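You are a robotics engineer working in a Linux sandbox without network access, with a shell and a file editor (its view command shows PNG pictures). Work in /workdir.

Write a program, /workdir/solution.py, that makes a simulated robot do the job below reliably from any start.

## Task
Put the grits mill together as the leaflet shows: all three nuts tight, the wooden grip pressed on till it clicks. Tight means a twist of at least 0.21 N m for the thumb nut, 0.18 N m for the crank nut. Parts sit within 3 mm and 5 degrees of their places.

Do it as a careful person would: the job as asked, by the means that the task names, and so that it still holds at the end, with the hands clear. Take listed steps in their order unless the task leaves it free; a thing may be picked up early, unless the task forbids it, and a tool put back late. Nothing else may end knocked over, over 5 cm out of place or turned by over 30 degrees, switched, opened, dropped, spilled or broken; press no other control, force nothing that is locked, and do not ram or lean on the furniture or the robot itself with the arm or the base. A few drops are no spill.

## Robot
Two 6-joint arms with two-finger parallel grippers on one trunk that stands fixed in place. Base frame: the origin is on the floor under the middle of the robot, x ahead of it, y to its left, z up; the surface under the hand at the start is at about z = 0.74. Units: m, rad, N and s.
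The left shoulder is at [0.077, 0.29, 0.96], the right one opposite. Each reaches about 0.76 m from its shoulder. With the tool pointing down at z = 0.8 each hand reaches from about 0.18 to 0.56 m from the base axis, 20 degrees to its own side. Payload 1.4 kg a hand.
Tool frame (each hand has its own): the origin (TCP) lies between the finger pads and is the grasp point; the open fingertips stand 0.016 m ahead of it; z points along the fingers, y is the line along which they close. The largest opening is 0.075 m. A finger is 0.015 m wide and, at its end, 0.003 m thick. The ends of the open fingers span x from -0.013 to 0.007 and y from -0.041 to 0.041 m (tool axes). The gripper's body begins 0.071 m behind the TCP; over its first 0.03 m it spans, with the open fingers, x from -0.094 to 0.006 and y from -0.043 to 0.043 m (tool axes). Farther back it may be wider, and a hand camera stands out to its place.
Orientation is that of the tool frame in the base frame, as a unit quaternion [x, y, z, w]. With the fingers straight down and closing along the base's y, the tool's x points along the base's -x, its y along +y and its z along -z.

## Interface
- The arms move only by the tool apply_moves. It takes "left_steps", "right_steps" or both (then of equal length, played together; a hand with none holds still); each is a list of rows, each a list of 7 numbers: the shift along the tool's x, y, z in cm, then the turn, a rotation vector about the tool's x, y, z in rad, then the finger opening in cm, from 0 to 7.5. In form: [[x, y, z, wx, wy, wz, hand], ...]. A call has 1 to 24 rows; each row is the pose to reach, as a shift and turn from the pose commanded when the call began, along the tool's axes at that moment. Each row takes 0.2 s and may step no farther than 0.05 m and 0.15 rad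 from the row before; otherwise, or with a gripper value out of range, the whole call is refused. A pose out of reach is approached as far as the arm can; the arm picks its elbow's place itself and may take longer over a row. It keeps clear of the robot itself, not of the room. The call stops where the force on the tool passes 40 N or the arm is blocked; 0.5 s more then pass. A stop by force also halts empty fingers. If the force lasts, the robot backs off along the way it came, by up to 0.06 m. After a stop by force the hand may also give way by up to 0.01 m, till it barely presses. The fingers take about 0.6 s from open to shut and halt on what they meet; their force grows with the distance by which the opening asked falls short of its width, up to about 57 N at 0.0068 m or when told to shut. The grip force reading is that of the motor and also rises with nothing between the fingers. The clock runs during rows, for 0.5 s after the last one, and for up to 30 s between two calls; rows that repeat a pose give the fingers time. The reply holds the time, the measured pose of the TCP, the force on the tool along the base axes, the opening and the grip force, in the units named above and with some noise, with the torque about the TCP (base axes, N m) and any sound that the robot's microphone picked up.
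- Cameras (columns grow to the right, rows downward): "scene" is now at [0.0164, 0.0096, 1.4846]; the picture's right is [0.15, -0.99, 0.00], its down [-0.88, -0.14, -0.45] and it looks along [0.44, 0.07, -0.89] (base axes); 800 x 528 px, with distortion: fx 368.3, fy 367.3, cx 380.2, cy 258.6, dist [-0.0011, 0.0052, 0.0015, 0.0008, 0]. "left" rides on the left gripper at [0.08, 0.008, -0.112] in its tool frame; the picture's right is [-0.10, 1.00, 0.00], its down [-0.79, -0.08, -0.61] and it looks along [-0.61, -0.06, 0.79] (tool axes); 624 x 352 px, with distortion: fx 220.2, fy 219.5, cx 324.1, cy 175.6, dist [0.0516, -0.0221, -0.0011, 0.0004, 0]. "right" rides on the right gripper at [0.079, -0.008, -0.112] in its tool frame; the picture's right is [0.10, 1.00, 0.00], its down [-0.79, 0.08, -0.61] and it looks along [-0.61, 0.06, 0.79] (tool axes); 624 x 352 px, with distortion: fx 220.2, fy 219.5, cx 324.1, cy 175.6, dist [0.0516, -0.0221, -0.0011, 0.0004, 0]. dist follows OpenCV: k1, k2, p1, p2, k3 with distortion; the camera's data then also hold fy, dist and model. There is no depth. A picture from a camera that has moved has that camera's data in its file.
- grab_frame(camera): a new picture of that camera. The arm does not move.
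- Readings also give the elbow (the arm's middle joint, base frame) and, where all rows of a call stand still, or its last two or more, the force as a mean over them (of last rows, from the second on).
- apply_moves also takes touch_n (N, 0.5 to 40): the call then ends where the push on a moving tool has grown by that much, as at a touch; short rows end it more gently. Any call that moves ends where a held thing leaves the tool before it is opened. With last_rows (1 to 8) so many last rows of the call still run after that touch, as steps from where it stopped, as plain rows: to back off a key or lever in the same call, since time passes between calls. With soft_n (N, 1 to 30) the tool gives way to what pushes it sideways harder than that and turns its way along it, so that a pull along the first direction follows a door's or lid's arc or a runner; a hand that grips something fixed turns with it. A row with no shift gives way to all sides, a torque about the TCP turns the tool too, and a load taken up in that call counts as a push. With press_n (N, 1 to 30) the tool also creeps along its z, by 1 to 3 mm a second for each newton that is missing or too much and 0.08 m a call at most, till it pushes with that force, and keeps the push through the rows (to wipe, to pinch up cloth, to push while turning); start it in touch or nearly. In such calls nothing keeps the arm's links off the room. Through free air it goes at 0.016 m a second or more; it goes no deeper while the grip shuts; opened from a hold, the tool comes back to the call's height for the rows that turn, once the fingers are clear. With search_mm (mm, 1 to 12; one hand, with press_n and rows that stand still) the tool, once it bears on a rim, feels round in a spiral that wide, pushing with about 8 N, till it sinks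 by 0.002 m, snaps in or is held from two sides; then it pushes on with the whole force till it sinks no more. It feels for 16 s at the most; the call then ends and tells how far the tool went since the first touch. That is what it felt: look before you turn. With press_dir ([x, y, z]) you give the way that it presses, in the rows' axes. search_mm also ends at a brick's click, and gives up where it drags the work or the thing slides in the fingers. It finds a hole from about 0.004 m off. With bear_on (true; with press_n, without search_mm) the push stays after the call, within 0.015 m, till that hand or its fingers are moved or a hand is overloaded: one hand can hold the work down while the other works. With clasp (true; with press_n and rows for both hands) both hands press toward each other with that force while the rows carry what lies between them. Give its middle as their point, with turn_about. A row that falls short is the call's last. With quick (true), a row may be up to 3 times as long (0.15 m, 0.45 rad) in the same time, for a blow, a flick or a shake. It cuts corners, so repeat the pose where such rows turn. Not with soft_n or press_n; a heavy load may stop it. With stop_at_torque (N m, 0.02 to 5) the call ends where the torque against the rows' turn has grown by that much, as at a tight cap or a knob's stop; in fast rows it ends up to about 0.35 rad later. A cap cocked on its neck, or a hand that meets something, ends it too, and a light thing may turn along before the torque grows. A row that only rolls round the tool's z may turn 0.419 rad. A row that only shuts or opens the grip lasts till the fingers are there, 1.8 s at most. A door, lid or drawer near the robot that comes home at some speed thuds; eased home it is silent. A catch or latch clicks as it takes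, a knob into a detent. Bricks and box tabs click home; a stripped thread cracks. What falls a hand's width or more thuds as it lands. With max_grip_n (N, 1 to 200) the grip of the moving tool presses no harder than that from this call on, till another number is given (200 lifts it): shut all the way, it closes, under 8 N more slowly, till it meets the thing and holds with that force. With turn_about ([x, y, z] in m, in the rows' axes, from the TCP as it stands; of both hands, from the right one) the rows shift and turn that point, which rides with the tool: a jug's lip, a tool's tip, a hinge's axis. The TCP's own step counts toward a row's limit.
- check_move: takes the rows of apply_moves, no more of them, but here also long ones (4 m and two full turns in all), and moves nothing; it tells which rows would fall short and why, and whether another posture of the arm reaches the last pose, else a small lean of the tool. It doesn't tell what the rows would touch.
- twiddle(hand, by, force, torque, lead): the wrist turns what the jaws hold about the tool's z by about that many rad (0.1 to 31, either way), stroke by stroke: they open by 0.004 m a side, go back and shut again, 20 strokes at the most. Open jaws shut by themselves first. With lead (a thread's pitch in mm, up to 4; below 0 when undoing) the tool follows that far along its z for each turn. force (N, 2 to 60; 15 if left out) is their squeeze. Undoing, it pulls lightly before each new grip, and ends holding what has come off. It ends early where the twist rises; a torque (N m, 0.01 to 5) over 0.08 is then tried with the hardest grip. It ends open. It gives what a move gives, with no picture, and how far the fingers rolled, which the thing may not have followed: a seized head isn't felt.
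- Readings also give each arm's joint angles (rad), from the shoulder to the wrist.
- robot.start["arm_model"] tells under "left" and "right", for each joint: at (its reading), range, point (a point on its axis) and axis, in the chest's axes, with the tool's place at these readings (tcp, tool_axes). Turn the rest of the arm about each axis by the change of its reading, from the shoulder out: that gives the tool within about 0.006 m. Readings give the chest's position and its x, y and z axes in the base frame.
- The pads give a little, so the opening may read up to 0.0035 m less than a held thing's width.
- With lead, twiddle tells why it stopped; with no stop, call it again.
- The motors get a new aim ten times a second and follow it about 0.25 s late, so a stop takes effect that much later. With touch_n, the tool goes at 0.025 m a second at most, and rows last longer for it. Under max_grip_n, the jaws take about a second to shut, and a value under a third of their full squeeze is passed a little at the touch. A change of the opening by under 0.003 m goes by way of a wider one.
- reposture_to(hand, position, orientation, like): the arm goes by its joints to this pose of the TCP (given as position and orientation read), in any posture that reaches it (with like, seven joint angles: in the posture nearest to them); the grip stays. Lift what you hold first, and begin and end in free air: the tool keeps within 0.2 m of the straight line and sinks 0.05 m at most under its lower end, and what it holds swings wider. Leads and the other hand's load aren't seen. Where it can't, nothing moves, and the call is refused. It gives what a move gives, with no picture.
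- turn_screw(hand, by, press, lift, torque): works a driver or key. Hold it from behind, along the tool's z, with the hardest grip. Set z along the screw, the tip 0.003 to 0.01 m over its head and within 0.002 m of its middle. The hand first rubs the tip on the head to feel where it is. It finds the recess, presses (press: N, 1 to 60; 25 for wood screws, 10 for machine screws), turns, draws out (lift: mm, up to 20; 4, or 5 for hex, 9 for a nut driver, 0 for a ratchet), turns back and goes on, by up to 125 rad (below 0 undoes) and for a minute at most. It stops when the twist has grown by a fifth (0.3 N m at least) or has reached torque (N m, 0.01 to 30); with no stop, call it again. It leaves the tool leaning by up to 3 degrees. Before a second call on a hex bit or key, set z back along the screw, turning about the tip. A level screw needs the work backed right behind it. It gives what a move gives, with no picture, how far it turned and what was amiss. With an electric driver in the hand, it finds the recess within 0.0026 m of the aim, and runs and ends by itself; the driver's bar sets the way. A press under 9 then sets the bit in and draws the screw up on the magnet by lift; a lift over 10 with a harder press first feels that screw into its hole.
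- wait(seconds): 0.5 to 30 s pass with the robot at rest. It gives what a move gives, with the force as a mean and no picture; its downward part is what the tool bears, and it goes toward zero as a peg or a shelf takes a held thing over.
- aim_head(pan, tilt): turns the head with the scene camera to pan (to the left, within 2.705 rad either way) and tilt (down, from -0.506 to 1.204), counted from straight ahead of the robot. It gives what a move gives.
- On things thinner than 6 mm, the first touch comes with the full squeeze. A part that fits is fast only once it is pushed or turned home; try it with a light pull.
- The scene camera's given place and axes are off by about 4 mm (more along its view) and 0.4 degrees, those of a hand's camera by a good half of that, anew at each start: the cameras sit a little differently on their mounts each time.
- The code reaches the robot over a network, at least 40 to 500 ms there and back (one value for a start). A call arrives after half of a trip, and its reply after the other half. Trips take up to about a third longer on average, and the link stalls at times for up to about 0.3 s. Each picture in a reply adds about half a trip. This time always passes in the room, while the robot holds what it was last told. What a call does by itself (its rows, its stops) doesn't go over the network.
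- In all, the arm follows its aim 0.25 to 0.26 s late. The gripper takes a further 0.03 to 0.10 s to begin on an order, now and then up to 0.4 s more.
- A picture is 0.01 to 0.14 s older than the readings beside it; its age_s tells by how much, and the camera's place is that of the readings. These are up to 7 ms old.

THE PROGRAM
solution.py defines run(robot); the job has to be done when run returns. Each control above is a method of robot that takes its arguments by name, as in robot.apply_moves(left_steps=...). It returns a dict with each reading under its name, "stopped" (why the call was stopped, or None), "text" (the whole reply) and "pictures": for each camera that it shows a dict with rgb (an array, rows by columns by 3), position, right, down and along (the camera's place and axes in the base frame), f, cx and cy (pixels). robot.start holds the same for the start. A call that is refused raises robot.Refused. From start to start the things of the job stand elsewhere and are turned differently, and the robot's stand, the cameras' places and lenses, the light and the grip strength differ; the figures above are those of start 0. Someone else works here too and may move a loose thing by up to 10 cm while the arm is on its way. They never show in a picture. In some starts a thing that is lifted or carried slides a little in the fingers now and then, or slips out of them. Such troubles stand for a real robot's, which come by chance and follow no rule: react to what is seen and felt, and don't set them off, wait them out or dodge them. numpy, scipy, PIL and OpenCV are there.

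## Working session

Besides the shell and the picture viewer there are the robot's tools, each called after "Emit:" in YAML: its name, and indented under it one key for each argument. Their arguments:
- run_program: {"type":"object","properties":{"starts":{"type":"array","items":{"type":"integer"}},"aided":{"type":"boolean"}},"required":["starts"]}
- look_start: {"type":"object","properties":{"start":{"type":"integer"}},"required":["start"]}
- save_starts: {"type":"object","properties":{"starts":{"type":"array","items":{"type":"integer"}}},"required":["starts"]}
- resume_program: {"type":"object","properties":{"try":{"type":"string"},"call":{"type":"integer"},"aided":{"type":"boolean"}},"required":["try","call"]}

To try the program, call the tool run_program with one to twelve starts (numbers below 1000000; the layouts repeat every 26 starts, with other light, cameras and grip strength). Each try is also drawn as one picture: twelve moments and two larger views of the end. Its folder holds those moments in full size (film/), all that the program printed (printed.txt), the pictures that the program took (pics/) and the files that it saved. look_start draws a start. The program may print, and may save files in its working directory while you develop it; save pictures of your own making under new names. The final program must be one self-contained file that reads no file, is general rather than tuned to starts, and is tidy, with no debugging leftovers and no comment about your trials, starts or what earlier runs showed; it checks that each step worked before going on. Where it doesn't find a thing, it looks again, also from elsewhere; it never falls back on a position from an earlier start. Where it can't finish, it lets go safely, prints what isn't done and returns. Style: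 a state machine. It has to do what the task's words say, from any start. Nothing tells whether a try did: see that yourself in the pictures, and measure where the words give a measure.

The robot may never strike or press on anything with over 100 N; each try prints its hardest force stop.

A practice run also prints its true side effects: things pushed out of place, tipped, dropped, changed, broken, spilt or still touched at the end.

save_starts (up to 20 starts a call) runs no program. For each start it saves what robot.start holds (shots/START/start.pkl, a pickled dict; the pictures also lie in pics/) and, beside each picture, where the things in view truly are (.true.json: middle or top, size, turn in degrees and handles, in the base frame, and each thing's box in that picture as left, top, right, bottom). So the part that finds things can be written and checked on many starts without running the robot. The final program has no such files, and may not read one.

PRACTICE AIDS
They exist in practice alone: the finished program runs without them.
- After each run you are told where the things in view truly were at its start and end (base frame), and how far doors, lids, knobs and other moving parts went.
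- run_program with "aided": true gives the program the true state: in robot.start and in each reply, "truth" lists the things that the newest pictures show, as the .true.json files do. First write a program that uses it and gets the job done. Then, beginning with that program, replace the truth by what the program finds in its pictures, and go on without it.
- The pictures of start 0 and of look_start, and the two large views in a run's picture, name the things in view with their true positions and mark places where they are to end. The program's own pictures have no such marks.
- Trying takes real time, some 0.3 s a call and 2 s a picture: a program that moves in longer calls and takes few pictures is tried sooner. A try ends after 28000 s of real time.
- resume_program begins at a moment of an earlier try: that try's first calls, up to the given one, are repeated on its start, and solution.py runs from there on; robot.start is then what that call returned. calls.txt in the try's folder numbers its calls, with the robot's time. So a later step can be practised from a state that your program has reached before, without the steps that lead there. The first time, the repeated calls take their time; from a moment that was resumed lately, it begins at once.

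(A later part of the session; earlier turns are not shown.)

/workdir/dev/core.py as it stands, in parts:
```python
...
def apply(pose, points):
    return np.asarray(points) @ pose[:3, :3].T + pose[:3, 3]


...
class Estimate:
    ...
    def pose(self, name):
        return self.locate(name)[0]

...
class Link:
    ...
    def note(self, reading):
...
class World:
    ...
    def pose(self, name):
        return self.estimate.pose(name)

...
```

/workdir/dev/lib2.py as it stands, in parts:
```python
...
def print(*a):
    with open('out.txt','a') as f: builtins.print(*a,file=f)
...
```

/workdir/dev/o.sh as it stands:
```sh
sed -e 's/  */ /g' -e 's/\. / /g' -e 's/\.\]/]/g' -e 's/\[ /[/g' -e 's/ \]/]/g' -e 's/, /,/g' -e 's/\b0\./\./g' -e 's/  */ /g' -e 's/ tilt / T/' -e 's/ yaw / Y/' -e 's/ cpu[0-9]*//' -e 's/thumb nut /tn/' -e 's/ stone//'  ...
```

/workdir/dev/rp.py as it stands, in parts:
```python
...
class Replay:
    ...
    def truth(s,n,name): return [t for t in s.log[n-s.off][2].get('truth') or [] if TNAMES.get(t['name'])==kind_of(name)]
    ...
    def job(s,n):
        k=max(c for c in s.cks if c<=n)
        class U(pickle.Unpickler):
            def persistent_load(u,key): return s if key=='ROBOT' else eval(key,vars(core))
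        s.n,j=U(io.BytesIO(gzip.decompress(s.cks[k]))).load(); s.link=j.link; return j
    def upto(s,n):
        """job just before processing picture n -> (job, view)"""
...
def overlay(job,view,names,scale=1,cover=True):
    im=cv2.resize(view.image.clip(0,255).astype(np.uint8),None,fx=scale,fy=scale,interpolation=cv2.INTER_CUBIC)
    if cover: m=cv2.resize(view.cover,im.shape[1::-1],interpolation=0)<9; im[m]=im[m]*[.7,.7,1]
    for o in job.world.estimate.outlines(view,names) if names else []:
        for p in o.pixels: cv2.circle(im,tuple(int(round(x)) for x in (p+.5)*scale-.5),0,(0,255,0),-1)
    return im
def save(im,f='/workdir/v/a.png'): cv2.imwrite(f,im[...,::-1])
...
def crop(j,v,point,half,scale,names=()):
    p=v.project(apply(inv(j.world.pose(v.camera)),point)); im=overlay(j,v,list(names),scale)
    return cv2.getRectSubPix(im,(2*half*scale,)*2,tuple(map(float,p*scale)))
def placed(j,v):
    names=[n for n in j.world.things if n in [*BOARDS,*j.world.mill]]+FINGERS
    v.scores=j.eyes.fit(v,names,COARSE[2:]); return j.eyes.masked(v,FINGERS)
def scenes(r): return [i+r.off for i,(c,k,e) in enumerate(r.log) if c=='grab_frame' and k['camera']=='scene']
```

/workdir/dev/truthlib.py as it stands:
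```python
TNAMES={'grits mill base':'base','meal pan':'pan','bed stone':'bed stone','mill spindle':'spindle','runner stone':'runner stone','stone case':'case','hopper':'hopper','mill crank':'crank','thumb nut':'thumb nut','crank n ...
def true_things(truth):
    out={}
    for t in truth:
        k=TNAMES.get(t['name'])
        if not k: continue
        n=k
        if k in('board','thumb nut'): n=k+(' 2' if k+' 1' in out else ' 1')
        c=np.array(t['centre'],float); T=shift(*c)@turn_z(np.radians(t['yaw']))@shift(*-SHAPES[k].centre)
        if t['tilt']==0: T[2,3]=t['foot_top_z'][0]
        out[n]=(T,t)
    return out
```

Emit:
run_program:
  starts: [531,557,583,520,526,530,532,534,552,525,527,533]
  aided: true

```text
start 531: the program ran to its end; ended at 311 s after 112 calls; force stops 0; side effects: none; picture: runs/026_start531/film.png
truly, at the start (base frame, m): grits mill base middle [0.399, 0.052, 0.789], turned -85.0 degrees; meal pan middle [0.507, 0.36, 0.761], turned -68.0 degrees; bed stone middle [0.359, 0.47, 0.765], turned -9.0 degrees; mill spindle middle [0.449, 0.249, 0.821], turned -92.0 degrees; runner stone middle [0.224, 0.245, 0.769], turned -41.0 degrees; stone case middle [0.442, -0.305, 0.779], turned -85.0 degrees; hopper middle [0.23, -0.001, 0.767], turned 117.0 degrees; mill crank middle [0.374, -0.123, 0.763], turned -60.0 degrees; thumb nut middle [0.203, 0.131, 0.747], turned 108.0 degrees; thumb nut middle [0.521, -0.112, 0.747], turned 160.0 degrees; crank nut middle [0.168, -0.373, 0.748], turned -90.0 degrees; crank grip middle [0.228, -0.287, 0.77], turned -113.0 degrees; white board middle [0.381, 0.331, 0.76], turned -92.0 degrees; white board middle [0.345, -0.255, 0.745], turned -90.0 degrees;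 leaflet middle [0.684, 0.037, 0.873], turned -97.0 degrees
truly, at the end (base frame, m): grits mill base middle [0.399, 0.052, 0.789], turned -85.0 degrees; meal pan middle [0.507, 0.36, 0.761], turned -68.0 degrees; bed stone middle [0.359, 0.47, 0.765], turned -9.0 degrees; mill spindle middle [0.396, -0.06, 0.747], turned 89.0 degrees; runner stone middle [0.224, 0.245, 0.768], turned -41.0 degrees; stone case middle [0.442, -0.305, 0.779], turned -85.0 degrees; hopper middle [0.23, -0.001, 0.767], turned 117.0 degrees; mill crank middle [0.372, -0.121, 0.763], turned -67.0 degrees; thumb nut middle [0.203, 0.131, 0.747], turned 108.0 degrees; thumb nut middle [0.521, -0.112, 0.747], turned 160.0 degrees; crank grip middle [0.228, -0.287, 0.77], turned -113.0 degrees; white board middle [0.381, 0.331, 0.76], turned -92.0 degrees; white board middle [0.345, -0.255, 0.745], turned -90.0 degrees
t311 todo spindle crank | spindle: no grasp brings the spindle on | spindle: no grasp brings the spindle on | spindle: no grasp brings the spindle on | spindle: no grasp brings the spindle on | spindle: no grasp brings the spindle on | spindle: no grasp brings the spindle on | spindle: no grasp brings the spindle on | spindle: no grasp brings the spindle on | spindle: no grasp brings the spindle on | Not done: spindle, crank

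start 557: the program ran to its end; ended at 438 s after 148 calls; force stops 0; side effects: none; picture: runs/026_start557/film.png
truly, at the start (base frame, m): grits mill base middle [0.399, 0.052, 0.789], turned -85.0 degrees; meal pan middle [0.507, 0.36, 0.761], turned -68.0 degrees; bed stone middle [0.359, 0.47, 0.765], turned -9.0 degrees; mill spindle middle [0.449, 0.249, 0.821], turned -92.0 degrees; runner stone middle [0.224, 0.245, 0.769], turned -41.0 degrees; stone case middle [0.442, -0.305, 0.779], turned -85.0 degrees; hopper middle [0.23, -0.001, 0.767], turned 117.0 degrees; mill crank middle [0.374, -0.123, 0.763], turned -60.0 degrees; thumb nut middle [0.203, 0.131, 0.747], turned 108.0 degrees; thumb nut middle [0.521, -0.112, 0.747], turned 160.0 degrees; crank nut middle [0.168, -0.373, 0.748], turned -90.0 degrees; crank grip middle [0.228, -0.287, 0.77], turned -113.0 degrees; white board middle [0.345, -0.255, 0.745], turned -90.0 degrees; white board middle [0.381, 0.331, 0.76], turned -92.0 degrees; leaflet middle [0.684, 0.037, 0.873], turned -97.0 degrees
truly, at the end (base frame, m): grits mill base middle [0.399, 0.052, 0.789], turned -85.0 degrees; meal pan middle [0.507, 0.36, 0.761], turned -68.0 degrees; bed stone middle [0.359, 0.47, 0.765], turned -9.0 degrees; mill spindle middle [0.449, 0.249, 0.821], turned -92.0 degrees; runner stone middle [0.224, 0.245, 0.768], turned -41.0 degrees; stone case middle [0.442, -0.305, 0.779], turned -85.0 degrees; hopper middle [0.23, -0.001, 0.767], turned 117.0 degrees; mill crank middle [0.34, 0.338, 0.761], turned -108.0 degrees; thumb nut middle [0.203, 0.131, 0.747], turned 108.0 degrees; thumb nut middle [0.521, -0.112, 0.747], turned 160.0 degrees; crank nut middle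 [0.274, -0.101, 0.748], turned -49.0 degrees; crank grip middle [0.228, -0.287, 0.77], turned -113.0 degrees; white board middle [0.381, 0.331, 0.76], turned -92.0 degrees; white board middle [0.345, -0.255, 0.745], turned -90.0 degrees
t438 todo crank nut crank | crank nut: the fingers met something | nut out | lay | lay | toppled | toppled | toppled | toppled | toppled | debug stop

start 583: the program ran to its end; ended at 458 s after 135 calls; force stops 0; side effects: none; picture: runs/026_start583/film.png
truly, at the start (base frame, m): grits mill base middle [0.399, 0.052, 0.789], turned -85.0 degrees; meal pan middle [0.507, 0.36, 0.761], turned -68.0 degrees; bed stone middle [0.359, 0.47, 0.765], turned -9.0 degrees; mill spindle middle [0.449, 0.249, 0.821], turned -92.0 degrees; runner stone middle [0.224, 0.245, 0.769], turned -41.0 degrees; stone case middle [0.442, -0.305, 0.779], turned -85.0 degrees; hopper middle [0.23, -0.001, 0.767], turned 117.0 degrees; mill crank middle [0.374, -0.123, 0.763], turned -60.0 degrees; thumb nut middle [0.203, 0.131, 0.747], turned 108.0 degrees; thumb nut middle [0.521, -0.112, 0.747], turned 160.0 degrees; crank grip middle [0.228, -0.287, 0.77], turned -113.0 degrees; white board middle [0.381, 0.331, 0.76], turned -92.0 degrees; white board middle [0.345, -0.255, 0.745], turned -90.0 degrees; leaflet middle [0.684, 0.037, 0.873], turned -97.0 degrees
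truly, at the end (base frame, m): grits mill base middle [0.399, 0.052, 0.789], turned -85.0 degrees; meal pan middle [0.507, 0.36, 0.761], turned -68.0 degrees; bed stone middle [0.359, 0.47, 0.765], turned -9.0 degrees; mill spindle middle [0.449, 0.249, 0.821], turned -92.0 degrees; runner stone middle [0.224, 0.245, 0.769], turned -41.0 degrees; stone case middle [0.443, -0.305, 0.779], turned -85.0 degrees; hopper middle [0.23, -0.001, 0.767], turned 117.0 degrees; mill crank middle [0.34, -0.23, 0.764], turned 23.0 degrees; thumb nut middle [0.203, 0.131, 0.747], turned 108.0 degrees; thumb nut middle [0.521, -0.112, 0.747], turned 160.0 degrees; crank nut middle [0.286, -0.17, 0.758], turned -45.0 degrees; crank grip middle [0.229, -0.287, 0.77], turned -113.0 degrees; white board middle [0.346, -0.255, 0.745], turned -90.0 degrees; white board middle [0.381, 0.331, 0.76], turned -92.0 degrees
t458 todo crank nut crank | crank nut: the fingers met something | nut out | lay | lay | lay | lay | debug stop

start 520: the program ran to its end; ended at 493 s after 177 calls; force stops 0; side effects: none; picture: runs/026_start520/film.png
truly, at the start (base frame, m): grits mill base middle [0.347, 0.074, 0.789], turned -34.0 degrees; meal pan middle [0.474, 0.516, 0.761], turned 105.0 degrees; bed stone middle [0.317, 0.49, 0.767], turned 29.0 degrees; mill spindle middle [0.474, 0.313, 0.821], turned -89.0 degrees; runner stone middle [0.277, 0.324, 0.769], turned -77.0 degrees; stone case middle [0.483, -0.205, 0.779], turned -90.0 degrees; hopper middle [0.361, -0.27, 0.777], turned 153.0 degrees; mill crank middle [0.246, -0.216, 0.764], turned -89.0 degrees; thumb nut middle [0.344, -0.382, 0.747], turned 30.0 degrees; thumb nut middle [0.57, -0.164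, 0.747], turned -134.0 degrees; crank nut middle [0.212, -0.122, 0.748], turned 1.0 degrees; crank grip middle [0.271, -0.326, 0.77], turned 6.0 degrees; white board middle [0.395, -0.205, 0.745], turned -90.0 degrees; white board middle [0.402, 0.392, 0.76], turned -89.0 degrees; leaflet middle [0.734, 0.133, 0.873], turned -82.0 degrees
truly, at the end (base frame, m): grits mill base middle [0.347, 0.074, 0.789], turned -34.0 degrees; meal pan middle [0.474, 0.516, 0.761], turned 105.0 degrees; bed stone middle [0.317, 0.49, 0.767], turned 29.0 degrees; mill spindle middle [0.498, 0.177, 0.811], turned -104.0 degrees; runner stone middle [0.277, 0.324, 0.769], turned -77.0 degrees; stone case middle [0.483, -0.205, 0.779], turned -90.0 degrees; hopper middle [0.361, -0.27, 0.777], turned 153.0 degrees; mill crank middle [0.246, -0.216, 0.764], turned -89.0 degrees; thumb nut middle [0.344, -0.382, 0.747], turned 30.0 degrees; thumb nut middle [0.57, -0.164, 0.747], turned -134.0 degrees; crank nut middle [0.212, -0.122, 0.748], turned 1.0 degrees; crank grip middle [0.271, -0.326, 0.77], turned 6.0 degrees; white board middle [0.395, -0.205, 0.745], turned -90.0 degrees; white board middle [0.402, 0.392, 0.76], turned -89.0 degrees
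t493 todo spindle crank | spindle: no grasp brings the spindle on | spindle: it is nowhere to be seen | debug stop

start 526: the program ran to its end; ended at 437 s after 153 calls; force stops 0; side effects: none; picture: runs/026_start526/film.png
truly, at the start (base frame, m): grits mill base middle [0.398, 0.07, 0.789], turned -130.0 degrees; meal pan middle [0.532, 0.441, 0.76], turned -60.0 degrees; bed stone middle [0.292, 0.496, 0.767], turned -173.0 degrees; mill spindle middle [0.444, 0.298, 0.821], turned -90.0 degrees; runner stone middle [0.292, 0.317, 0.769], turned -90.0 degrees; stone case middle [0.447, -0.201, 0.779], turned 85.0 degrees; hopper middle [0.21, -0.098, 0.767], turned -103.0 degrees; mill crank middle [0.275, -0.44, 0.754], turned 122.0 degrees; thumb nut middle [0.342, -0.089, 0.747], turned 11.0 degrees; thumb nut middle [0.297, -0.261, 0.757], turned 177.0 degrees; crank nut middle [0.273, -0.361, 0.758], turned 163.0 degrees; crank grip middle [0.406, -0.402, 0.752], turned 176.0 degrees; white board middle [0.345, -0.255, 0.745], turned -90.0 degrees; white board middle [0.375, 0.378, 0.76], turned -90.0 degrees; leaflet middle [0.718, 0.071, 0.873], turned -79.0 degrees
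truly, at the end (base frame, m): grits mill base middle [0.398, 0.07, 0.789], turned -130.0 degrees; meal pan middle [0.532, 0.441, 0.76], turned -60.0 degrees; bed stone middle [0.292, 0.496, 0.767], turned -173.0 degrees; mill spindle middle [0.398, 0.07, 0.831], turned -116.0 degrees; runner stone middle [0.292, 0.317, 0.769], turned -90.0 degrees; stone case middle [0.447, -0.201, 0.779], turned 85.0 degrees; hopper middle [0.21, -0.098, 0.767], turned -103.0 degrees; mill crank middle [0.504, -0.001, 0.751], turned -95.0 degrees; thumb nut middle [0.342, -0.089, 0.747], turned 11.0 degrees; thumb nut middle [0.297, -0.261, 0.757], turned 177.0 degrees; crank nut middle [0.273, -0.361, 0.758], turned 163.0 degrees; crank grip middle [0.406, -0.402, 0.752], turned 176.0 degrees; white board middle [0.375, 0.378, 0.76], turned -90.0 degrees; white board middle [0.345, -0.255, 0.745], turned -90.0 degrees
t436 todo spindle crank | patch the left arm does not reach that far | spindle in | lay | toppled | toppled | toppled | toppled | toppled | debug stop

start 530: the program ran to its end; ended at 431 s after 151 calls; force stops 0; side effects: none; picture: runs/026_start530/film.png
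truly, at the start (base frame, m): grits mill base middle [0.38, 0.108, 0.789], turned 139.0 degrees; meal pan middle [0.597, 0.451, 0.76], turned -10.0 degrees; bed stone middle [0.378, 0.608, 0.762], turned -45.0 degrees; mill spindle middle [0.482, 0.336, 0.821], turned -102.0 degrees; runner stone middle [0.388, 0.468, 0.769], turned -104.0 degrees; stone case middle [0.496, -0.238, 0.779], turned -79.0 degrees; hopper middle [0.32, -0.389, 0.767], turned -14.0 degrees; mill crank middle [0.3, -0.175, 0.764], turned -93.0 degrees; thumb nut middle [0.334, -0.049, 0.747], turned -165.0 degrees; thumb nut middle [0.234, -0.162, 0.749], turned 36.0 degrees; crank nut middle [0.213, 0.031, 0.748], turned -22.0 degrees; crank grip middle [0.343, -0.202, 0.77], turned -167.0 degrees; white board middle [0.395, -0.205, 0.745], turned -90.0 degrees; white board middle [0.43, 0.429, 0.76], turned -102.0 degrees
truly, at the end (base frame, m): grits mill base middle [0.38, 0.108, 0.789], turned 139.0 degrees; bed stone middle [0.378, 0.608, 0.762], turned -45.0 degrees; mill spindle middle [0.478, 0.027, 0.811], turned -133.0 degrees; stone case middle [0.496, -0.238, 0.779], turned -79.0 degrees; hopper middle [0.32, -0.389, 0.767], turned -14.0 degrees; mill crank middle [0.3, -0.175, 0.764], turned -93.0 degrees; thumb nut middle [0.334, -0.049, 0.747], turned -165.0 degrees; thumb nut middle [0.234, -0.162, 0.749], turned 36.0 degrees; crank nut middle [0.213, 0.031, 0.748], turned -22.0 degrees; crank grip middle [0.343, -0.202, 0.77], turned -167.0 degrees; leaflet middle [0.752, 0.084, 0.873], turned -95.0 degrees; white board middle [0.395, -0.205, 0.745], turned -90.0 degrees; white board middle [0.43, 0.429, 0.76], turned -102.0 degrees
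t430 todo spindle crank | debug stop

start 532: the program ran to its end; ended at 436 s after 166 calls; force stops 0; side effects: none; picture: runs/026_start532/film.png
truly, at the start (base frame, m): grits mill base middle [0.408, -0.045, 0.789], turned 178.0 degrees; meal pan middle [0.652, 0.285, 0.758], turned 96.0 degrees; bed stone middle [0.37, 0.429, 0.764], turned 169.0 degrees; mill spindle middle [0.54, 0.189, 0.821], turned -95.0 degrees; runner stone middle [0.339, 0.211, 0.769], turned -98.0 degrees; stone case middle [0.614, -0.395, 0.779], turned 82.0 degrees; hopper middle [0.588, -0.034, 0.767], turned -28.0 degrees; mill crank middle [0.421, -0.182, 0.754], turned -174.0 degrees; thumb nut middle [0.329, -0.236, 0.754], turned 86.0 degrees; thumb nut middle [0.393, -0.531, 0.747], turned 153.0 degrees; crank nut middle [0.338, -0.494, 0.748], turned 138.0 degrees; crank grip middle [0.457, -0.364, 0.77], turned 102.0 degrees; white board middle [0.498, -0.364, 0.745], turned -94.0 degrees; white board middle [0.477, 0.275, 0.76], turned -95.0 degrees
truly, at the end (base frame, m): grits mill base middle [0.39, -0.067, 0.789], turned 179.0 degrees; meal pan middle [0.652, 0.285, 0.758], turned 96.0 degrees; bed stone middle [0.37, 0.429, 0.764], turned 169.0 degrees; mill spindle middle [0.39, -0.067, 0.831], turned -136.0 degrees; runner stone middle [0.339, 0.211, 0.769], turned -98.0 degrees; stone case middle [0.614, -0.395, 0.779], turned 82.0 degrees; hopper middle [0.588, -0.034, 0.767], turned -28.0 degrees; mill crank middle [0.467, 0.23, 0.764], turned 166.0 degrees; thumb nut middle [0.329, -0.236, 0.754], turned 86.0 degrees; thumb nut middle [0.393, -0.531, 0.747], turned 153.0 degrees; crank nut middle [0.338, -0.494, 0.748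], turned 138.0 degrees; crank grip middle [0.457, -0.364, 0.77], turned 102.0 degrees; white board middle [0.477, 0.275, 0.76], turned -95.0 degrees; white board middle [0.498, -0.364, 0.745], turned -94.0 degrees; leaflet middle [0.814, -0.048, 0.873], turned -88.0 degrees
t436 todo spindle crank | spindle in | lay | lay | lay | lay | debug stop

start 534: the program ran to its end; ended at 344 s after 126 calls; force stops 0; side effects: none; picture: runs/026_start534/film.png
truly, at the start (base frame, m): grits mill base middle [0.394, 0.074, 0.789], turned -177.0 degrees; meal pan middle [0.608, 0.074, 0.751], turned 76.0 degrees; bed stone middle [0.684, 0.339, 0.763], turned 166.0 degrees; mill spindle middle [0.576, 0.264, 0.821], turned -88.0 degrees; runner stone middle [0.478, 0.307, 0.769], turned -60.0 degrees; stone case middle [0.574, -0.377, 0.779], turned 64.0 degrees; hopper middle [0.531, -0.197, 0.777], turned -43.0 degrees; mill crank middle [0.383, -0.277, 0.764], turned -169.0 degrees; thumb nut middle [0.405, -0.105, 0.747], turned 93.0 degrees; thumb nut middle [0.302, -0.086, 0.747], turned 32.0 degrees; crank nut middle [0.384, -0.409, 0.748], turned -121.0 degrees; crank grip middle [0.442, -0.435, 0.76], turned 40.0 degrees; white board middle [0.495, -0.255, 0.745], turned -90.0 degrees; white board middle [0.503, 0.342, 0.76], turned -88.0 degrees
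truly, at the end (base frame, m): grits mill base middle [0.394, 0.074, 0.789], turned -177.0 degrees; meal pan middle [0.608, 0.074, 0.751], turned 76.0 degrees; bed stone middle [0.684, 0.339, 0.763], turned 166.0 degrees; mill spindle middle [0.475, -0.063, 0.811], turned -119.0 degrees; runner stone middle [0.478, 0.307, 0.769], turned -60.0 degrees; stone case middle [0.574, -0.377, 0.779], turned 64.0 degrees; hopper middle [0.531, -0.197, 0.777], turned -43.0 degrees; mill crank middle [0.383, -0.277, 0.764], turned -169.0 degrees; thumb nut middle [0.405, -0.105, 0.747], turned 93.0 degrees; thumb nut middle [0.302, -0.086, 0.747], turned 32.0 degrees; crank nut middle [0.384, -0.409, 0.748], turned -121.0 degrees; crank grip middle [0.442, -0.435, 0.76], turned 40.0 degrees
t344 todo spindle crank | spindle: no grasp brings the spindle on | spindle: no grasp brings the spindle on | spindle: no grasp brings the spindle on | spindle: no grasp brings the spindle on | spindle: no grasp brings the spindle on | spindle: no grasp brings the spindle on | spindle: no grasp brings the spindle on | spindle: no grasp brings the spindle on | spindle: no grasp brings the spindle on | Not done: spindle, crank

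start 552: the program ran to its end; ended at 432 s after 153 calls; force stops 0; side effects: none; picture: runs/026_start552/film.png
truly, at the start (base frame, m): grits mill base middle [0.398, 0.07, 0.789], turned -130.0 degrees; meal pan middle [0.532, 0.441, 0.76], turned -60.0 degrees; bed stone middle [0.292, 0.496, 0.767], turned -173.0 degrees; mill spindle middle [0.444, 0.298, 0.821], turned -90.0 degrees; runner stone middle [0.292, 0.317, 0.769], turned -90.0 degrees; stone case middle [0.447, -0.201, 0.779], turned 85.0 degrees; hopper middle [0.21, -0.098, 0.767], turned -103.0 degrees; mill crank middle [0.275, -0.44, 0.754], turned 122.0 degrees; thumb nut middle [0.342, -0.089, 0.747], turned 11.0 degrees; thumb nut middle [0.297, -0.261, 0.757], turned 177.0 degrees; crank nut middle [0.273, -0.361, 0.758], turned 163.0 degrees; crank grip middle [0.406, -0.402, 0.752], turned 176.0 degrees; white board middle [0.345, -0.255, 0.745], turned -90.0 degrees; white board middle [0.375, 0.378, 0.76], turned -90.0 degrees
truly, at the end (base frame, m): grits mill base middle [0.398, 0.07, 0.789], turned -130.0 degrees; meal pan middle [0.532, 0.441, 0.76], turned -60.0 degrees; bed stone middle [0.292, 0.496, 0.767], turned -173.0 degrees; mill spindle middle [0.496, 0.026, 0.811], turned -120.0 degrees; runner stone middle [0.292, 0.317, 0.769], turned -90.0 degrees; stone case middle [0.447, -0.201, 0.779], turned 85.0 degrees; hopper middle [0.21, -0.098, 0.767], turned -103.0 degrees; mill crank middle [0.275, -0.44, 0.754], turned 122.0 degrees; thumb nut middle [0.342, -0.089, 0.747], turned 11.0 degrees; thumb nut middle [0.297, -0.261, 0.757], turned 177.0 degrees; crank nut middle [0.273, -0.361, 0.758], turned 163.0 degrees; crank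 grip middle [0.406, -0.402, 0.752], turned 176.0 degrees; white board middle [0.375, 0.378, 0.76], turned -90.0 degrees; white board middle [0.345, -0.255, 0.745], turned -90.0 degrees
t432 todo spindle crank | debug stop

start 525: the program ran to its end; ended at 433 s after 143 calls; force stops 0; side effects: none; picture: runs/026_start525/film.png
truly, at the start (base frame, m): grits mill base middle [0.492, -0.003, 0.789], turned 180.0 degrees; meal pan middle [0.547, 0.444, 0.761], turned 161.0 degrees; bed stone middle [0.295, 0.37, 0.767], turned -125.0 degrees; mill spindle middle [0.54, 0.282, 0.821], turned -71.0 degrees; runner stone middle [0.41, 0.23, 0.769], turned 162.0 degrees; stone case middle [0.568, -0.297, 0.779], turned 96.0 degrees; hopper middle [0.315, -0.076, 0.767], turned 137.0 degrees; mill crank middle [0.494, -0.122, 0.762], turned 16.0 degrees; thumb nut middle [0.258, -0.248, 0.747], turned 4.0 degrees; thumb nut middle [0.319, -0.19, 0.757], turned 14.0 degrees; crank nut middle [0.321, -0.434, 0.748], turned 114.0 degrees; crank grip middle [0.303, -0.28, 0.77], turned 159.0 degrees; white board middle [0.445, -0.255, 0.745], turned -90.0 degrees; white board middle [0.448, 0.335, 0.76], turned -71.0 degrees
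truly, at the end (base frame, m): grits mill base middle [0.492, -0.003, 0.789], turned 180.0 degrees; meal pan middle [0.547, 0.444, 0.761], turned 161.0 degrees; bed stone middle [0.295, 0.37, 0.767], turned -125.0 degrees; mill spindle middle [0.54, 0.282, 0.821], turned -71.0 degrees; runner stone middle [0.41, 0.23, 0.769], turned 162.0 degrees; stone case middle [0.568, -0.297, 0.779], turned 96.0 degrees; hopper middle [0.315, -0.076, 0.767], turned 137.0 degrees; mill crank middle [0.431, -0.239, 0.764], turned -16.0 degrees; thumb nut middle [0.258, -0.248, 0.747], turned 4.0 degrees; thumb nut middle [0.319, -0.19, 0.757], turned 14.0 degrees; crank nut middle [0.321, -0.434, 0.748], turned 114.0 degrees; crank grip middle [0.303, -0.28, 0.77], turned 159.0 degrees; white board middle [0.445, -0.255, 0.745], turned -90.0 degrees; white board middle [0.448, 0.335, 0.76], turned -71.0 degrees; leaflet middle [0.786, 0.017, 0.873], turned -103.0 degrees
t432 todo crank | lay | lay | lay | lay | lay | lay | debug stop

start 527: the program ran to its end; ended at 438 s after 134 calls; force stops 0; side effects: none; picture: runs/026_start527/film.png
truly, at the start (base frame, m): grits mill base middle [0.537, 0.069, 0.789], turned -29.0 degrees; meal pan middle [0.612, 0.434, 0.761], turned 23.0 degrees; bed stone middle [0.334, 0.483, 0.765], turned -115.0 degrees; mill spindle middle [0.544, 0.301, 0.821], turned -97.0 degrees; runner stone middle [0.321, 0.318, 0.769], turned -123.0 degrees; stone case middle [0.612, -0.256, 0.777], turned -17.0 degrees; hopper middle [0.317, -0.233, 0.777], turned 72.0 degrees; mill crank middle [0.38, -0.381, 0.754], turned 70.0 degrees; thumb nut middle [0.359, -0.137, 0.757], turned 16.0 degrees; thumb nut middle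 [0.263, -0.075, 0.747], turned -34.0 degrees; crank nut middle [0.384, 0.049, 0.748], turned 4.0 degrees; crank grip middle [0.296, -0.379, 0.76], turned -62.0 degrees; white board middle [0.445, -0.205, 0.745], turned -90.0 degrees; white board middle [0.484, 0.389, 0.76], turned -97.0 degrees
truly, at the end (base frame, m): grits mill base middle [0.537, 0.069, 0.789], turned -29.0 degrees; meal pan middle [0.612, 0.434, 0.761], turned 23.0 degrees; bed stone middle [0.334, 0.483, 0.765], turned -115.0 degrees; mill spindle middle [0.544, 0.301, 0.821], turned -97.0 degrees; runner stone middle [0.321, 0.318, 0.769], turned -123.0 degrees; stone case middle [0.612, -0.256, 0.777], turned -17.0 degrees; hopper middle [0.317, -0.233, 0.777], turned 72.0 degrees; mill crank middle [0.316, 0.069, 0.754], turned -169.0 degrees; thumb nut middle [0.359, -0.137, 0.757], turned 16.0 degrees; thumb nut middle [0.263, -0.075, 0.747], turned -34.0 degrees; crank nut middle [0.384, 0.049, 0.748], turned 4.0 degrees; crank grip middle [0.296, -0.379, 0.76], turned -62.0 degrees; white board middle [0.484, 0.389, 0.76], turned -97.0 degrees; white board middle [0.445, -0.205, 0.745], turned -90.0 degrees
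t438 todo crank | crank: the fingers do not have it | lay | lay | lay | lay | lay | debug stop

start 533: the program ran to its end; ended at 459 s after 148 calls; force stops 0; side effects: none; picture: runs/026_start533/film.png
truly, at the start (base frame, m): grits mill base middle [0.445, 0.14, 0.789], turned 2.0 degrees; meal pan middle [0.603, 0.597, 0.761], turned 43.0 degrees; bed stone middle [0.352, 0.439, 0.764], turned -76.0 degrees; runner stone middle [0.508, 0.338, 0.767], turned 9.0 degrees; stone case middle [0.59, -0.085, 0.779], turned 82.0 degrees; hopper middle [0.393, -0.029, 0.777], turned 61.0 degrees; mill crank middle [0.369, -0.259, 0.764], turned 110.0 degrees; thumb nut middle [0.327, 0.272, 0.747], turned -11.0 degrees; thumb nut middle [0.606, -0.216, 0.757], turned 111.0 degrees; crank nut middle [0.524, -0.234, 0.758], turned -8.0 degrees; crank grip middle [0.357, -0.172, 0.77], turned 12.0 degrees; white board middle [0.515, 0.477, 0.76], turned -82.0 degrees; white board middle [0.494, -0.15, 0.745], turned -91.0 degrees
truly, at the end (base frame, m): grits mill base middle [0.445, 0.14, 0.789], turned 2.0 degrees; meal pan middle [0.603, 0.597, 0.761], turned 43.0 degrees; bed stone middle [0.352, 0.439, 0.764], turned -76.0 degrees; mill spindle middle [0.596, 0.407, 0.821], turned -82.0 degrees; runner stone middle [0.508, 0.338, 0.767], turned 9.0 degrees; stone case middle [0.59, -0.085, 0.779], turned 82.0 degrees; hopper middle [0.393, -0.029, 0.777], turned 61.0 degrees; mill crank middle [0.38, -0.395, 0.754], turned -165.0 degrees; thumb nut middle [0.327, 0.272, 0.747], turned -11.0 degrees; thumb nut middle [0.606, -0.216, 0.757], turned 111.0 degrees; crank nut middle [0.524, -0.234, 0.758], turned -8.0 degrees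; crank grip middle [0.357, -0.172, 0.77], turned 12.0 degrees; white board middle [0.494, -0.15, 0.745], turned -91.0 degrees
t459 todo crank | lay | lay | lay | crank: the crank is not where it was | lay | lay | lay | debug stop
```

```bash
cd /workdir/dev; sh o.sh 026_start526 110 | grep -A100 "lay" | grep "rec\|drag\|TOPP\|released" | head -16; sh o.sh 026_start557 110 | grep -A100 "TOPPLE" | grep "rec\|drag\|TOPP\|released" | head -12; echo; sh o.sh 026_start531 110 | grep -A22 "PICK spindle" | head -24;  sh o.sh 026_start531 110 | grep "crank nut"; echo; sh o.sh 026_start532 110 | grep -A60 "PICK spindle" | grep "^#\|rec\|plan\|>>>" | head -30
cat > t_r6.py <<'E'
from rp import *
import re
for run in ('026_start526','026_start557'):
    r=Replay(run); ns=[int(x) for x in re.findall(r'^#(\d+) .* TOPPLE',open(f'/workdir/runs/{run}/out.txt').read(),re.M)][:2]
    for n in ns:
        j=r.job(n+6)
        for k in range(n,n+8):
            c,kw,e=r.log[k]; side='left' if 'left_steps' in kw else 'right'
            if c!='apply_moves': continue
            j.link.note(e); T=j.world.pose(side+' hand')
            print(run,k,side,apply(T,(0,0,.016))*1000,[(t['centre'],t['yaw'],t['tilt']) for t in r.truth(k,'crank')])
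E
python t_r6.py
```

```text
 rec 97 s crank True e[6 4 1] T90/90 Y-160/-159
 rec 101 r crank True e[5 4 1] T100/90 Y-158/-159
#101 t266 TOPPLE crank
 drag right .4 [-1.3 3.3 0]
 released e[9 -9 1] T100/90 Y-158/-141
 rec 108 s crank True e[5 5 1] T90/90 Y-142/-141
 rec 112 r crank True e[6 4 1] T90/90 Y39/-141
#112 t302 TOPPLE crank
 drag right .0 [-2.3 2.8 0]
 released e[6 4 1] T90/90 Y39/-141
 rec 119 s crank True e[5 5 1] T90/90 Y-142/-141
 rec 123 r crank True e[7 5 1] T90/90 Y-141/-141
#123 t338 TOPPLE crank
 drag right .4 [-2.3 2.8 0]
 released e[13 -7 1] T90/90 Y-141/-126
 rec 134 r crank True e[7 3 1] T90/90 Y-126/-126
#108 t314 TOPPLE crank
 drag left .4 [.2 3.6 0]
 released e[-4 -11 1] T90/90 Y178/-167
 rec 114 s crank True e[0 -1 1] T90/90 Y-167/-167
 rec 117 l crank True e[0 0 -0] T91/90 Y-167/-167
#117 t342 TOPPLE crank
 drag left .2 [-.8 3.5 0]
 released e[-3 -13 -0] T91/90 Y-167/-153
 rec 123 s crank True e[0 -1 1] T90/90 Y-153/-153
 rec 126 l crank True e[-0 0 1] T92/90 Y-154/-153
#126 t370 TOPPLE crank
 drag left .0 [-1.6 3.2 0]

#28 t84 PICK spindle
 plan left .0 True [39.6 5.3 76.1]
 look 30 l bae69 spe71 e[-2 2 1] T0/0 Y-92/-92
 hold spindle 11.299999999999999 60.4 [-1.4 .1 -.7 -1.9 -5.3 -1] e[-2 2 1] T0/0 Y-92/-92
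#38 t111 CHOOSE spindle
 rec 41 s spindle True e[-8 3 10] T90/91 Y88/89
#41 t120 FIND spindle
 look 45 r bae69 e[-8 3 10] T90/91 Y88/89
 rec 45 r spindle True e[-3 1 1] T90/91 Y88/89
#45 t131 PICK spindle
>>> spindle: no grasp brings the spindle on
#45 t131 RECOVER spindle
 released e[-3 1 1] T90/91 Y88/89
#46 t135 CHOOSE spindle
#49 t142 FIND spindle
 look 53 r bae69 e[-3 1 1] T90/91 Y88/89
 rec 53 r spindle True e[-3 1 2] T93/91 Y90/89
#53 t151 PICK spindle
>>> spindle: no grasp brings the spindle on
#53 t151 RECOVER spindle
 released e[-3 1 2] T93/91 Y90/89
#54 t155 CHOOSE spindle
 rec 57 s spindle True e[-8 3 10] T90/91 Y88/89
#57 t162 FIND spindle
 rec 8 s crank nut True e[182 286 5] T90/0 Y-33/-90
 rec 65 s crank nut True 

#46 t124 PICK spindle
 plan left .12 True [39 -6.6 76]
#56 t148 CHOOSE spindle
#58 t152 FIND spindle
 rec 62 l spindle True e[4 2 0] T0/0 Y-5/-95
#62 t160 PICK spindle
 plan left .12 True [39 -6.7 76]
#68 t179 INSERT spindle
#82 t203 LET_GO spindle
#85 t207 CHECK spindle
>>> spindle in
#86 t207 CHOOSE spindle
#89 t215 FIND crank
 rec 93 r crank True e[0 -0 0] T0/0 Y-174/-174
#93 t224 PICK crank
 plan right .12 False [56.7 -30.8 75]
>>> lay
#105 t265 CHOOSE crank
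#108 t275 FIND crank
 rec 112 l crank True e[3 1 -0] T0/0 Y165/165
#112 t284 PICK crank
 plan left .0 False [50.7 30.4 75]
>>> lay
#123 t315 CHOOSE crank
#126 t323 FIND crank
 rec 130 l crank True e[3 2 -0] T0/0 Y166/167
#130 t332 PICK crank
 plan left .12 False [50.7 30.4 75]
>>> lay
#141 t364 CHOOSE crank
026_start526 102 right [554.659 -35.901 792.742] [([0.532, -0.044, 0.751], -159.0, 90)]
026_start526 103 right [583.255 -34.659 762.03 ] [([0.532, -0.044, 0.751], -159.0, 90)]
026_start526 104 right [573.178  -1.512 763.499] [([0.529, -0.031, 0.751], -142.0, 90)]
026_start526 105 right [546.425  -0.517 797.839] [([0.528, -0.031, 0.751], -141.0, 90)]
026_start526 106 right [ 336.351 -420.108 1008.269] [([0.528, -0.031, 0.751], -141.0, 90)]
026_start526 107 right [ 185.546 -413.892 1025.391] [([0.528, -0.031, 0.751], -141.0, 90)]
026_start526 113 right [497.258 -65.964 799.01 ] [([0.528, -0.031, 0.751], -141.0, 90)]
026_start526 114 right [508.56  -59.301 758.471] [([0.528, -0.031, 0.751], -141.0, 90)]
026_start526 115 right [486.769 -33.754 755.955] [([0.528, -0.031, 0.751], -141.0, 90)]
026_start526 116 right [477.567 -39.953 799.016] [([0.528, -0.031, 0.751], -141.0, 90)]
026_start526 117 right [ 301.572 -407.633 1016.097] [([0.528, -0.031, 0.751], -141.0, 90)]
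026_start526 118 right [ 185.68  -413.713 1025.695] [([0.528, -0.031, 0.751], -141.0, 90)]
026_start557 109 left [371.631 280.223 804.393] [([0.351, 0.281, 0.761], 178.0, 90)]
026_start557 110 left [396.277 267.207 770.324] [([0.351, 0.281, 0.761], 178.0, 90)]
026_start557 111 left [402.386 299.92  773.298] [([0.355, 0.292, 0.761], -168.0, 90)]
026_start557 112 left [377.891 314.903 809.281] [([0.355, 0.292, 0.761], -167.0, 90)]
026_start557 113 left [ 177.112  407.426 1024.059] [([0.355, 0.292, 0.761], -167.0, 90)]
026_start557 118 left [381.99  299.939 808.075] [([0.355, 0.292, 0.761], -167.0, 90)]
026_start557 119 left [400.166 291.276 769.503] [([0.355, 0.292, 0.761], -167.0, 90)]
026_start557 120 left [396.561 320.322 772.549] [([0.358, 0.304, 0.761], -155.0, 90)]
026_start557 121 left [379.148 332.562 813.212] [([0.358, 0.305, 0.761], -153.0, 90)]
026_start557 122 left [ 175.929  406.246 1023.745] [([0.358, 0.305, 0.761], -153.0, 90)]
```

```bash
cd /workdir/dev; for s in 520 534 552; do sh o.sh 026_start$s 110 | grep -A60 "PICK spindle" | grep "^#\|rec\|plan\|>>>" | sed -n 3,12p; echo; done
cat > t_r7.py <<'E'
from rp import *
r=Replay('026_start531'); j,v=r.upto(45); a=overlay(j,placed(j,v),['spindle'])
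r=Replay('026_start534'); n=scenes(r)[2]; j,v=r.upto(n); print(n); b=crop(j,v,np.array([.475,-.063,.8]),88,2)
save(np.hstack([a,b]))
E
python t_r7.py; grep -n "radius" src/20_shapes.py | head -5; grep -n "def best_shift" -A22 src/30_view.py;  grep -n "def colour_match" -A32 src/30_view.py; grep -n "def fullness" -A8 src/30_view.py
```

```text
#40 t110 CHOOSE spindle
#43 t117 FIND spindle
 rec 47 l spindle False 
#47 t126 SEARCH spindle
 rec 49 l spindle False 
 rec 51 l spindle True e[3 2 1] T2/0 Y-14/-104
#51 t139 CHOOSE spindle
#53 t146 FIND spindle
 rec 57 l spindle False 
#57 t156 SEARCH spindle

#39 t104 CHOOSE spindle
 rec 42 s spindle False 
#42 t112 FIND spindle
 rec 46 r spindle True e[80 48 -63] T90/0 Y-57/-119
#46 t123 FIND spindle
 rec 48 r spindle False 
#48 t128 SEARCH spindle
 rec 50 r spindle True e[250 14 -63] T90/0 Y-180/-119
#50 t133 CHOOSE spindle
 rec 53 s spindle False 

#38 t120 CHOOSE spindle
#41 t128 FIND spindle
 rec 45 l spindle False 
#45 t138 SEARCH spindle
 rec 51 r spindle False 
 rec 57 l spindle False 
 rec 63 r spindle False 
 rec 69 l spindle True e[2 2 1] T1/0 Y-30/-120
#69 t206 CHOOSE spindle
#72 t214 FIND spindle

25
36:        self.radius = norm((self.points - self.centre)[:, :2], axis=1).max()
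52:def circle(radius, z, count=24, x=0):
54:    return np.c_[x + radius * np.cos(angle), radius * np.sin(angle), np.full(count, z)]
62:    return [circle(max(radius, 0.01), z, count, x) for radius, z in profile]
242:def filled(radius, *spans):
183:    def best_shift(self, shape, pose, reach):
184-        """The shift in pixels that best lays a shape on the picture, and how well it does."""
185-        extent = norm(np.ptp(self.project(apply(pose, shape.points[::10])), axis=0))
186-        outline = self.outlines([(shape, pose)], max(2.5, extent / 20))[0]
187-        edges = np.zeros((2 * reach + 1,) * 2, np.float32)
188-        angles = np.arctan2(outline.normals[:, 1], outline.normals[:, 0])
189-        for pixel, angle, weight in zip(outline.pixels, angles, outline.weights):
190-            edge_map = self.edge_maps[round(angle * 8 / PI) % 8]
191-            edges += weight * cv2.getRectSubPix(edge_map, edges.shape, tuple(pixel))
192-        score = edges / (outline.weights.sum() + 3) + self.colour_match(shape, pose, reach)
193-        _, best, _, where = cv2.minMaxLoc(score)
194-        return np.array(where) - reach, best
195-
196-
197-# ---------------------------------------------------------------------------- the filter
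198-
199-COARSE, FINE = (12, 9, 6, 4, 2.5, 1.5, 1, 0.7), (4, 2.5, 1.5, 1, 0.7)
200-
201-
202-class Estimate:
203-    """A tree of uncertain frames with one joint covariance.
204-
205-    Each node has six unknowns: a twist of its frame, or for an arm the errors of its joints.
163:    def colour_match(self, shape, pose, reach):
164-        """The shape's colour inside its outline less that outside, for each shift up to reach."""
165-        front = facing(shape, pose)
166-        pixels = np.clip(self.project(apply(pose, shape.quads[front])), -50, self.size + 50)
167-        low = pixels.min((0, 1)).astype(int) - 6
168-        size = pixels.max((0, 1)).astype(int) + 7 - low
169-        drawn = paint(np.zeros(size[::-1], np.uint8), pixels - low, 1 + shape.is_trim[front])
170-        inside = (drawn == 1) & (cv2.erode(drawn, np.ones((2, 2))) > 0)
171-        outside = (drawn == 0) & (cv2.dilate(drawn, np.ones((9, 9))) > 0)
172-        crop = np.c_[np.eye(2), reach - low]
173-        seen = (self.cover > apply(pose, shape.centre)[2]).astype(np.float32)
174-        seen, like = (cv2.warpAffine(image, crop, tuple(map(int, size + 2 * reach)))
175-                      for image in (seen, self.likeness(shape.colour)))
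176-        means = []
177-        for mask in (inside.astype(np.float32), outside.astype(np.float32)):
178-            total, count = (cv2.matchTemplate(image, mask, cv2.TM_CCORR)
179-                            for image in (like * seen, seen))
180-            means.append(total / np.maximum(count, 0.4 * mask.sum() + 1))
181-        return means[0] - 0.8 * means[1]
182-
183-    def best_shift(self, shape, pose, reach):
184-        """The shift in pixels that best lays a shape on the picture, and how well it does."""
185-        extent = norm(np.ptp(self.project(apply(pose, shape.points[::10])), axis=0))
186-        outline = self.outlines([(shape, pose)], max(2.5, extent / 20))[0]
187-        edges = np.zeros((2 * reach + 1,) * 2, np.float32)
188-        angles = np.arctan2(outline.normals[:, 1], outline.normals[:, 0])
189-        for pixel, angle, weight in zip(outline.pixels, angles, outline.weights):
190-            edge_map = self.edge_maps[round(angle * 8 / PI) % 8]
191-            edges += weight * cv2.getRectSubPix(edge_map, edges.shape, tuple(pixel))
192-        score = edges / (outline.weights.sum() + 3) + self.colour_match(shape, pose, reach)
193-        _, best, _, where = cv2.minMaxLoc(score)
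194-        return np.array(where) - reach, best
195-
57:    def fullness(self, shape, pose):
58-        """1 for a shape that is mostly in sight, falling to 0 for a hidden one."""
59-        return min(1.0, np.sqrt(self.shows(apply(pose, shape.points[::5])).mean() / 0.8))
60-
61-    def hide_behind(self, items):
62-        quads = np.vstack([apply(pose, shape.quads[facing(shape, pose)]) for shape, pose in items])
63-        quads = quads[quads[..., 2].min(1) > 0.01]
64-        depth = quads[..., 2].min(1)
65-        order = np.argsort(-depth)
```

View /workdir/v/a.png

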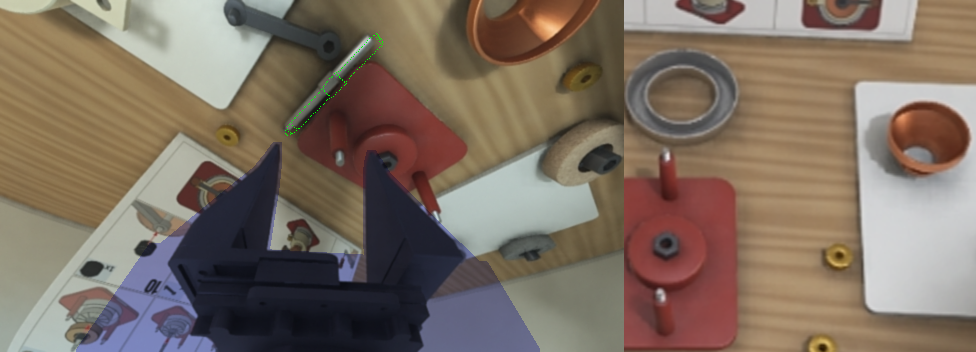

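```bash
cd /workdir/runs; for f in 0{19,20,21,22,23,24,25}_*/out.txt; do n=$(grep -c "^>>>.*held thing left" $f); [ $n -gt 0 ] && echo "$(dirname $f | sed 's/_start/:/') $(awk '/^#/{s=$4} /^>>>.*held thing left/{split($0,a,":"); printf "%s(%s) ", substr(a[1],5), substr(s,1,4)}' $f)"; done; ls -d 0{19,20,21,22,23,24,25}_*/ | wc -l
```

```text
019:56 case(INSE) 
019:57 bed stone(PICK) 
019:60 base(DRAW) 
019:67 hopper(PICK) 
019:68 pan(INSE) case(PICK) crank nut(SET_) crank nut(SET_) 
020:139 case(SET_) crank(INSE) 
020:140 thumb nut 1(PICK) 
020:141 crank nut(SET_) 
020:146 runner stone(PICK) 
020:151 pan(INSE) 
022:141 crank nut(SET_) 
023:156 grip(SET_) 
023:159 base(DRAW) thumb nut 1(SET_) 
023:170 grip(INSE) 
023:172 crank nut(PICK) 
023:180 grip(SET_) 
024:185 base(DRAW) 
024:188 crank(PICK) 
025:210 base(DRAW) 
025:217 pan(PICK) pan(INSE) pan(INSE) grip(INSE) 
025:223 crank(INSE) 
025:224 pan(PICK) 
025:226 case(INSE) crank(INSE) 
62grep: 021_*/out.txt: No such file or directory
bash: [: -gt: unary operator expected
```

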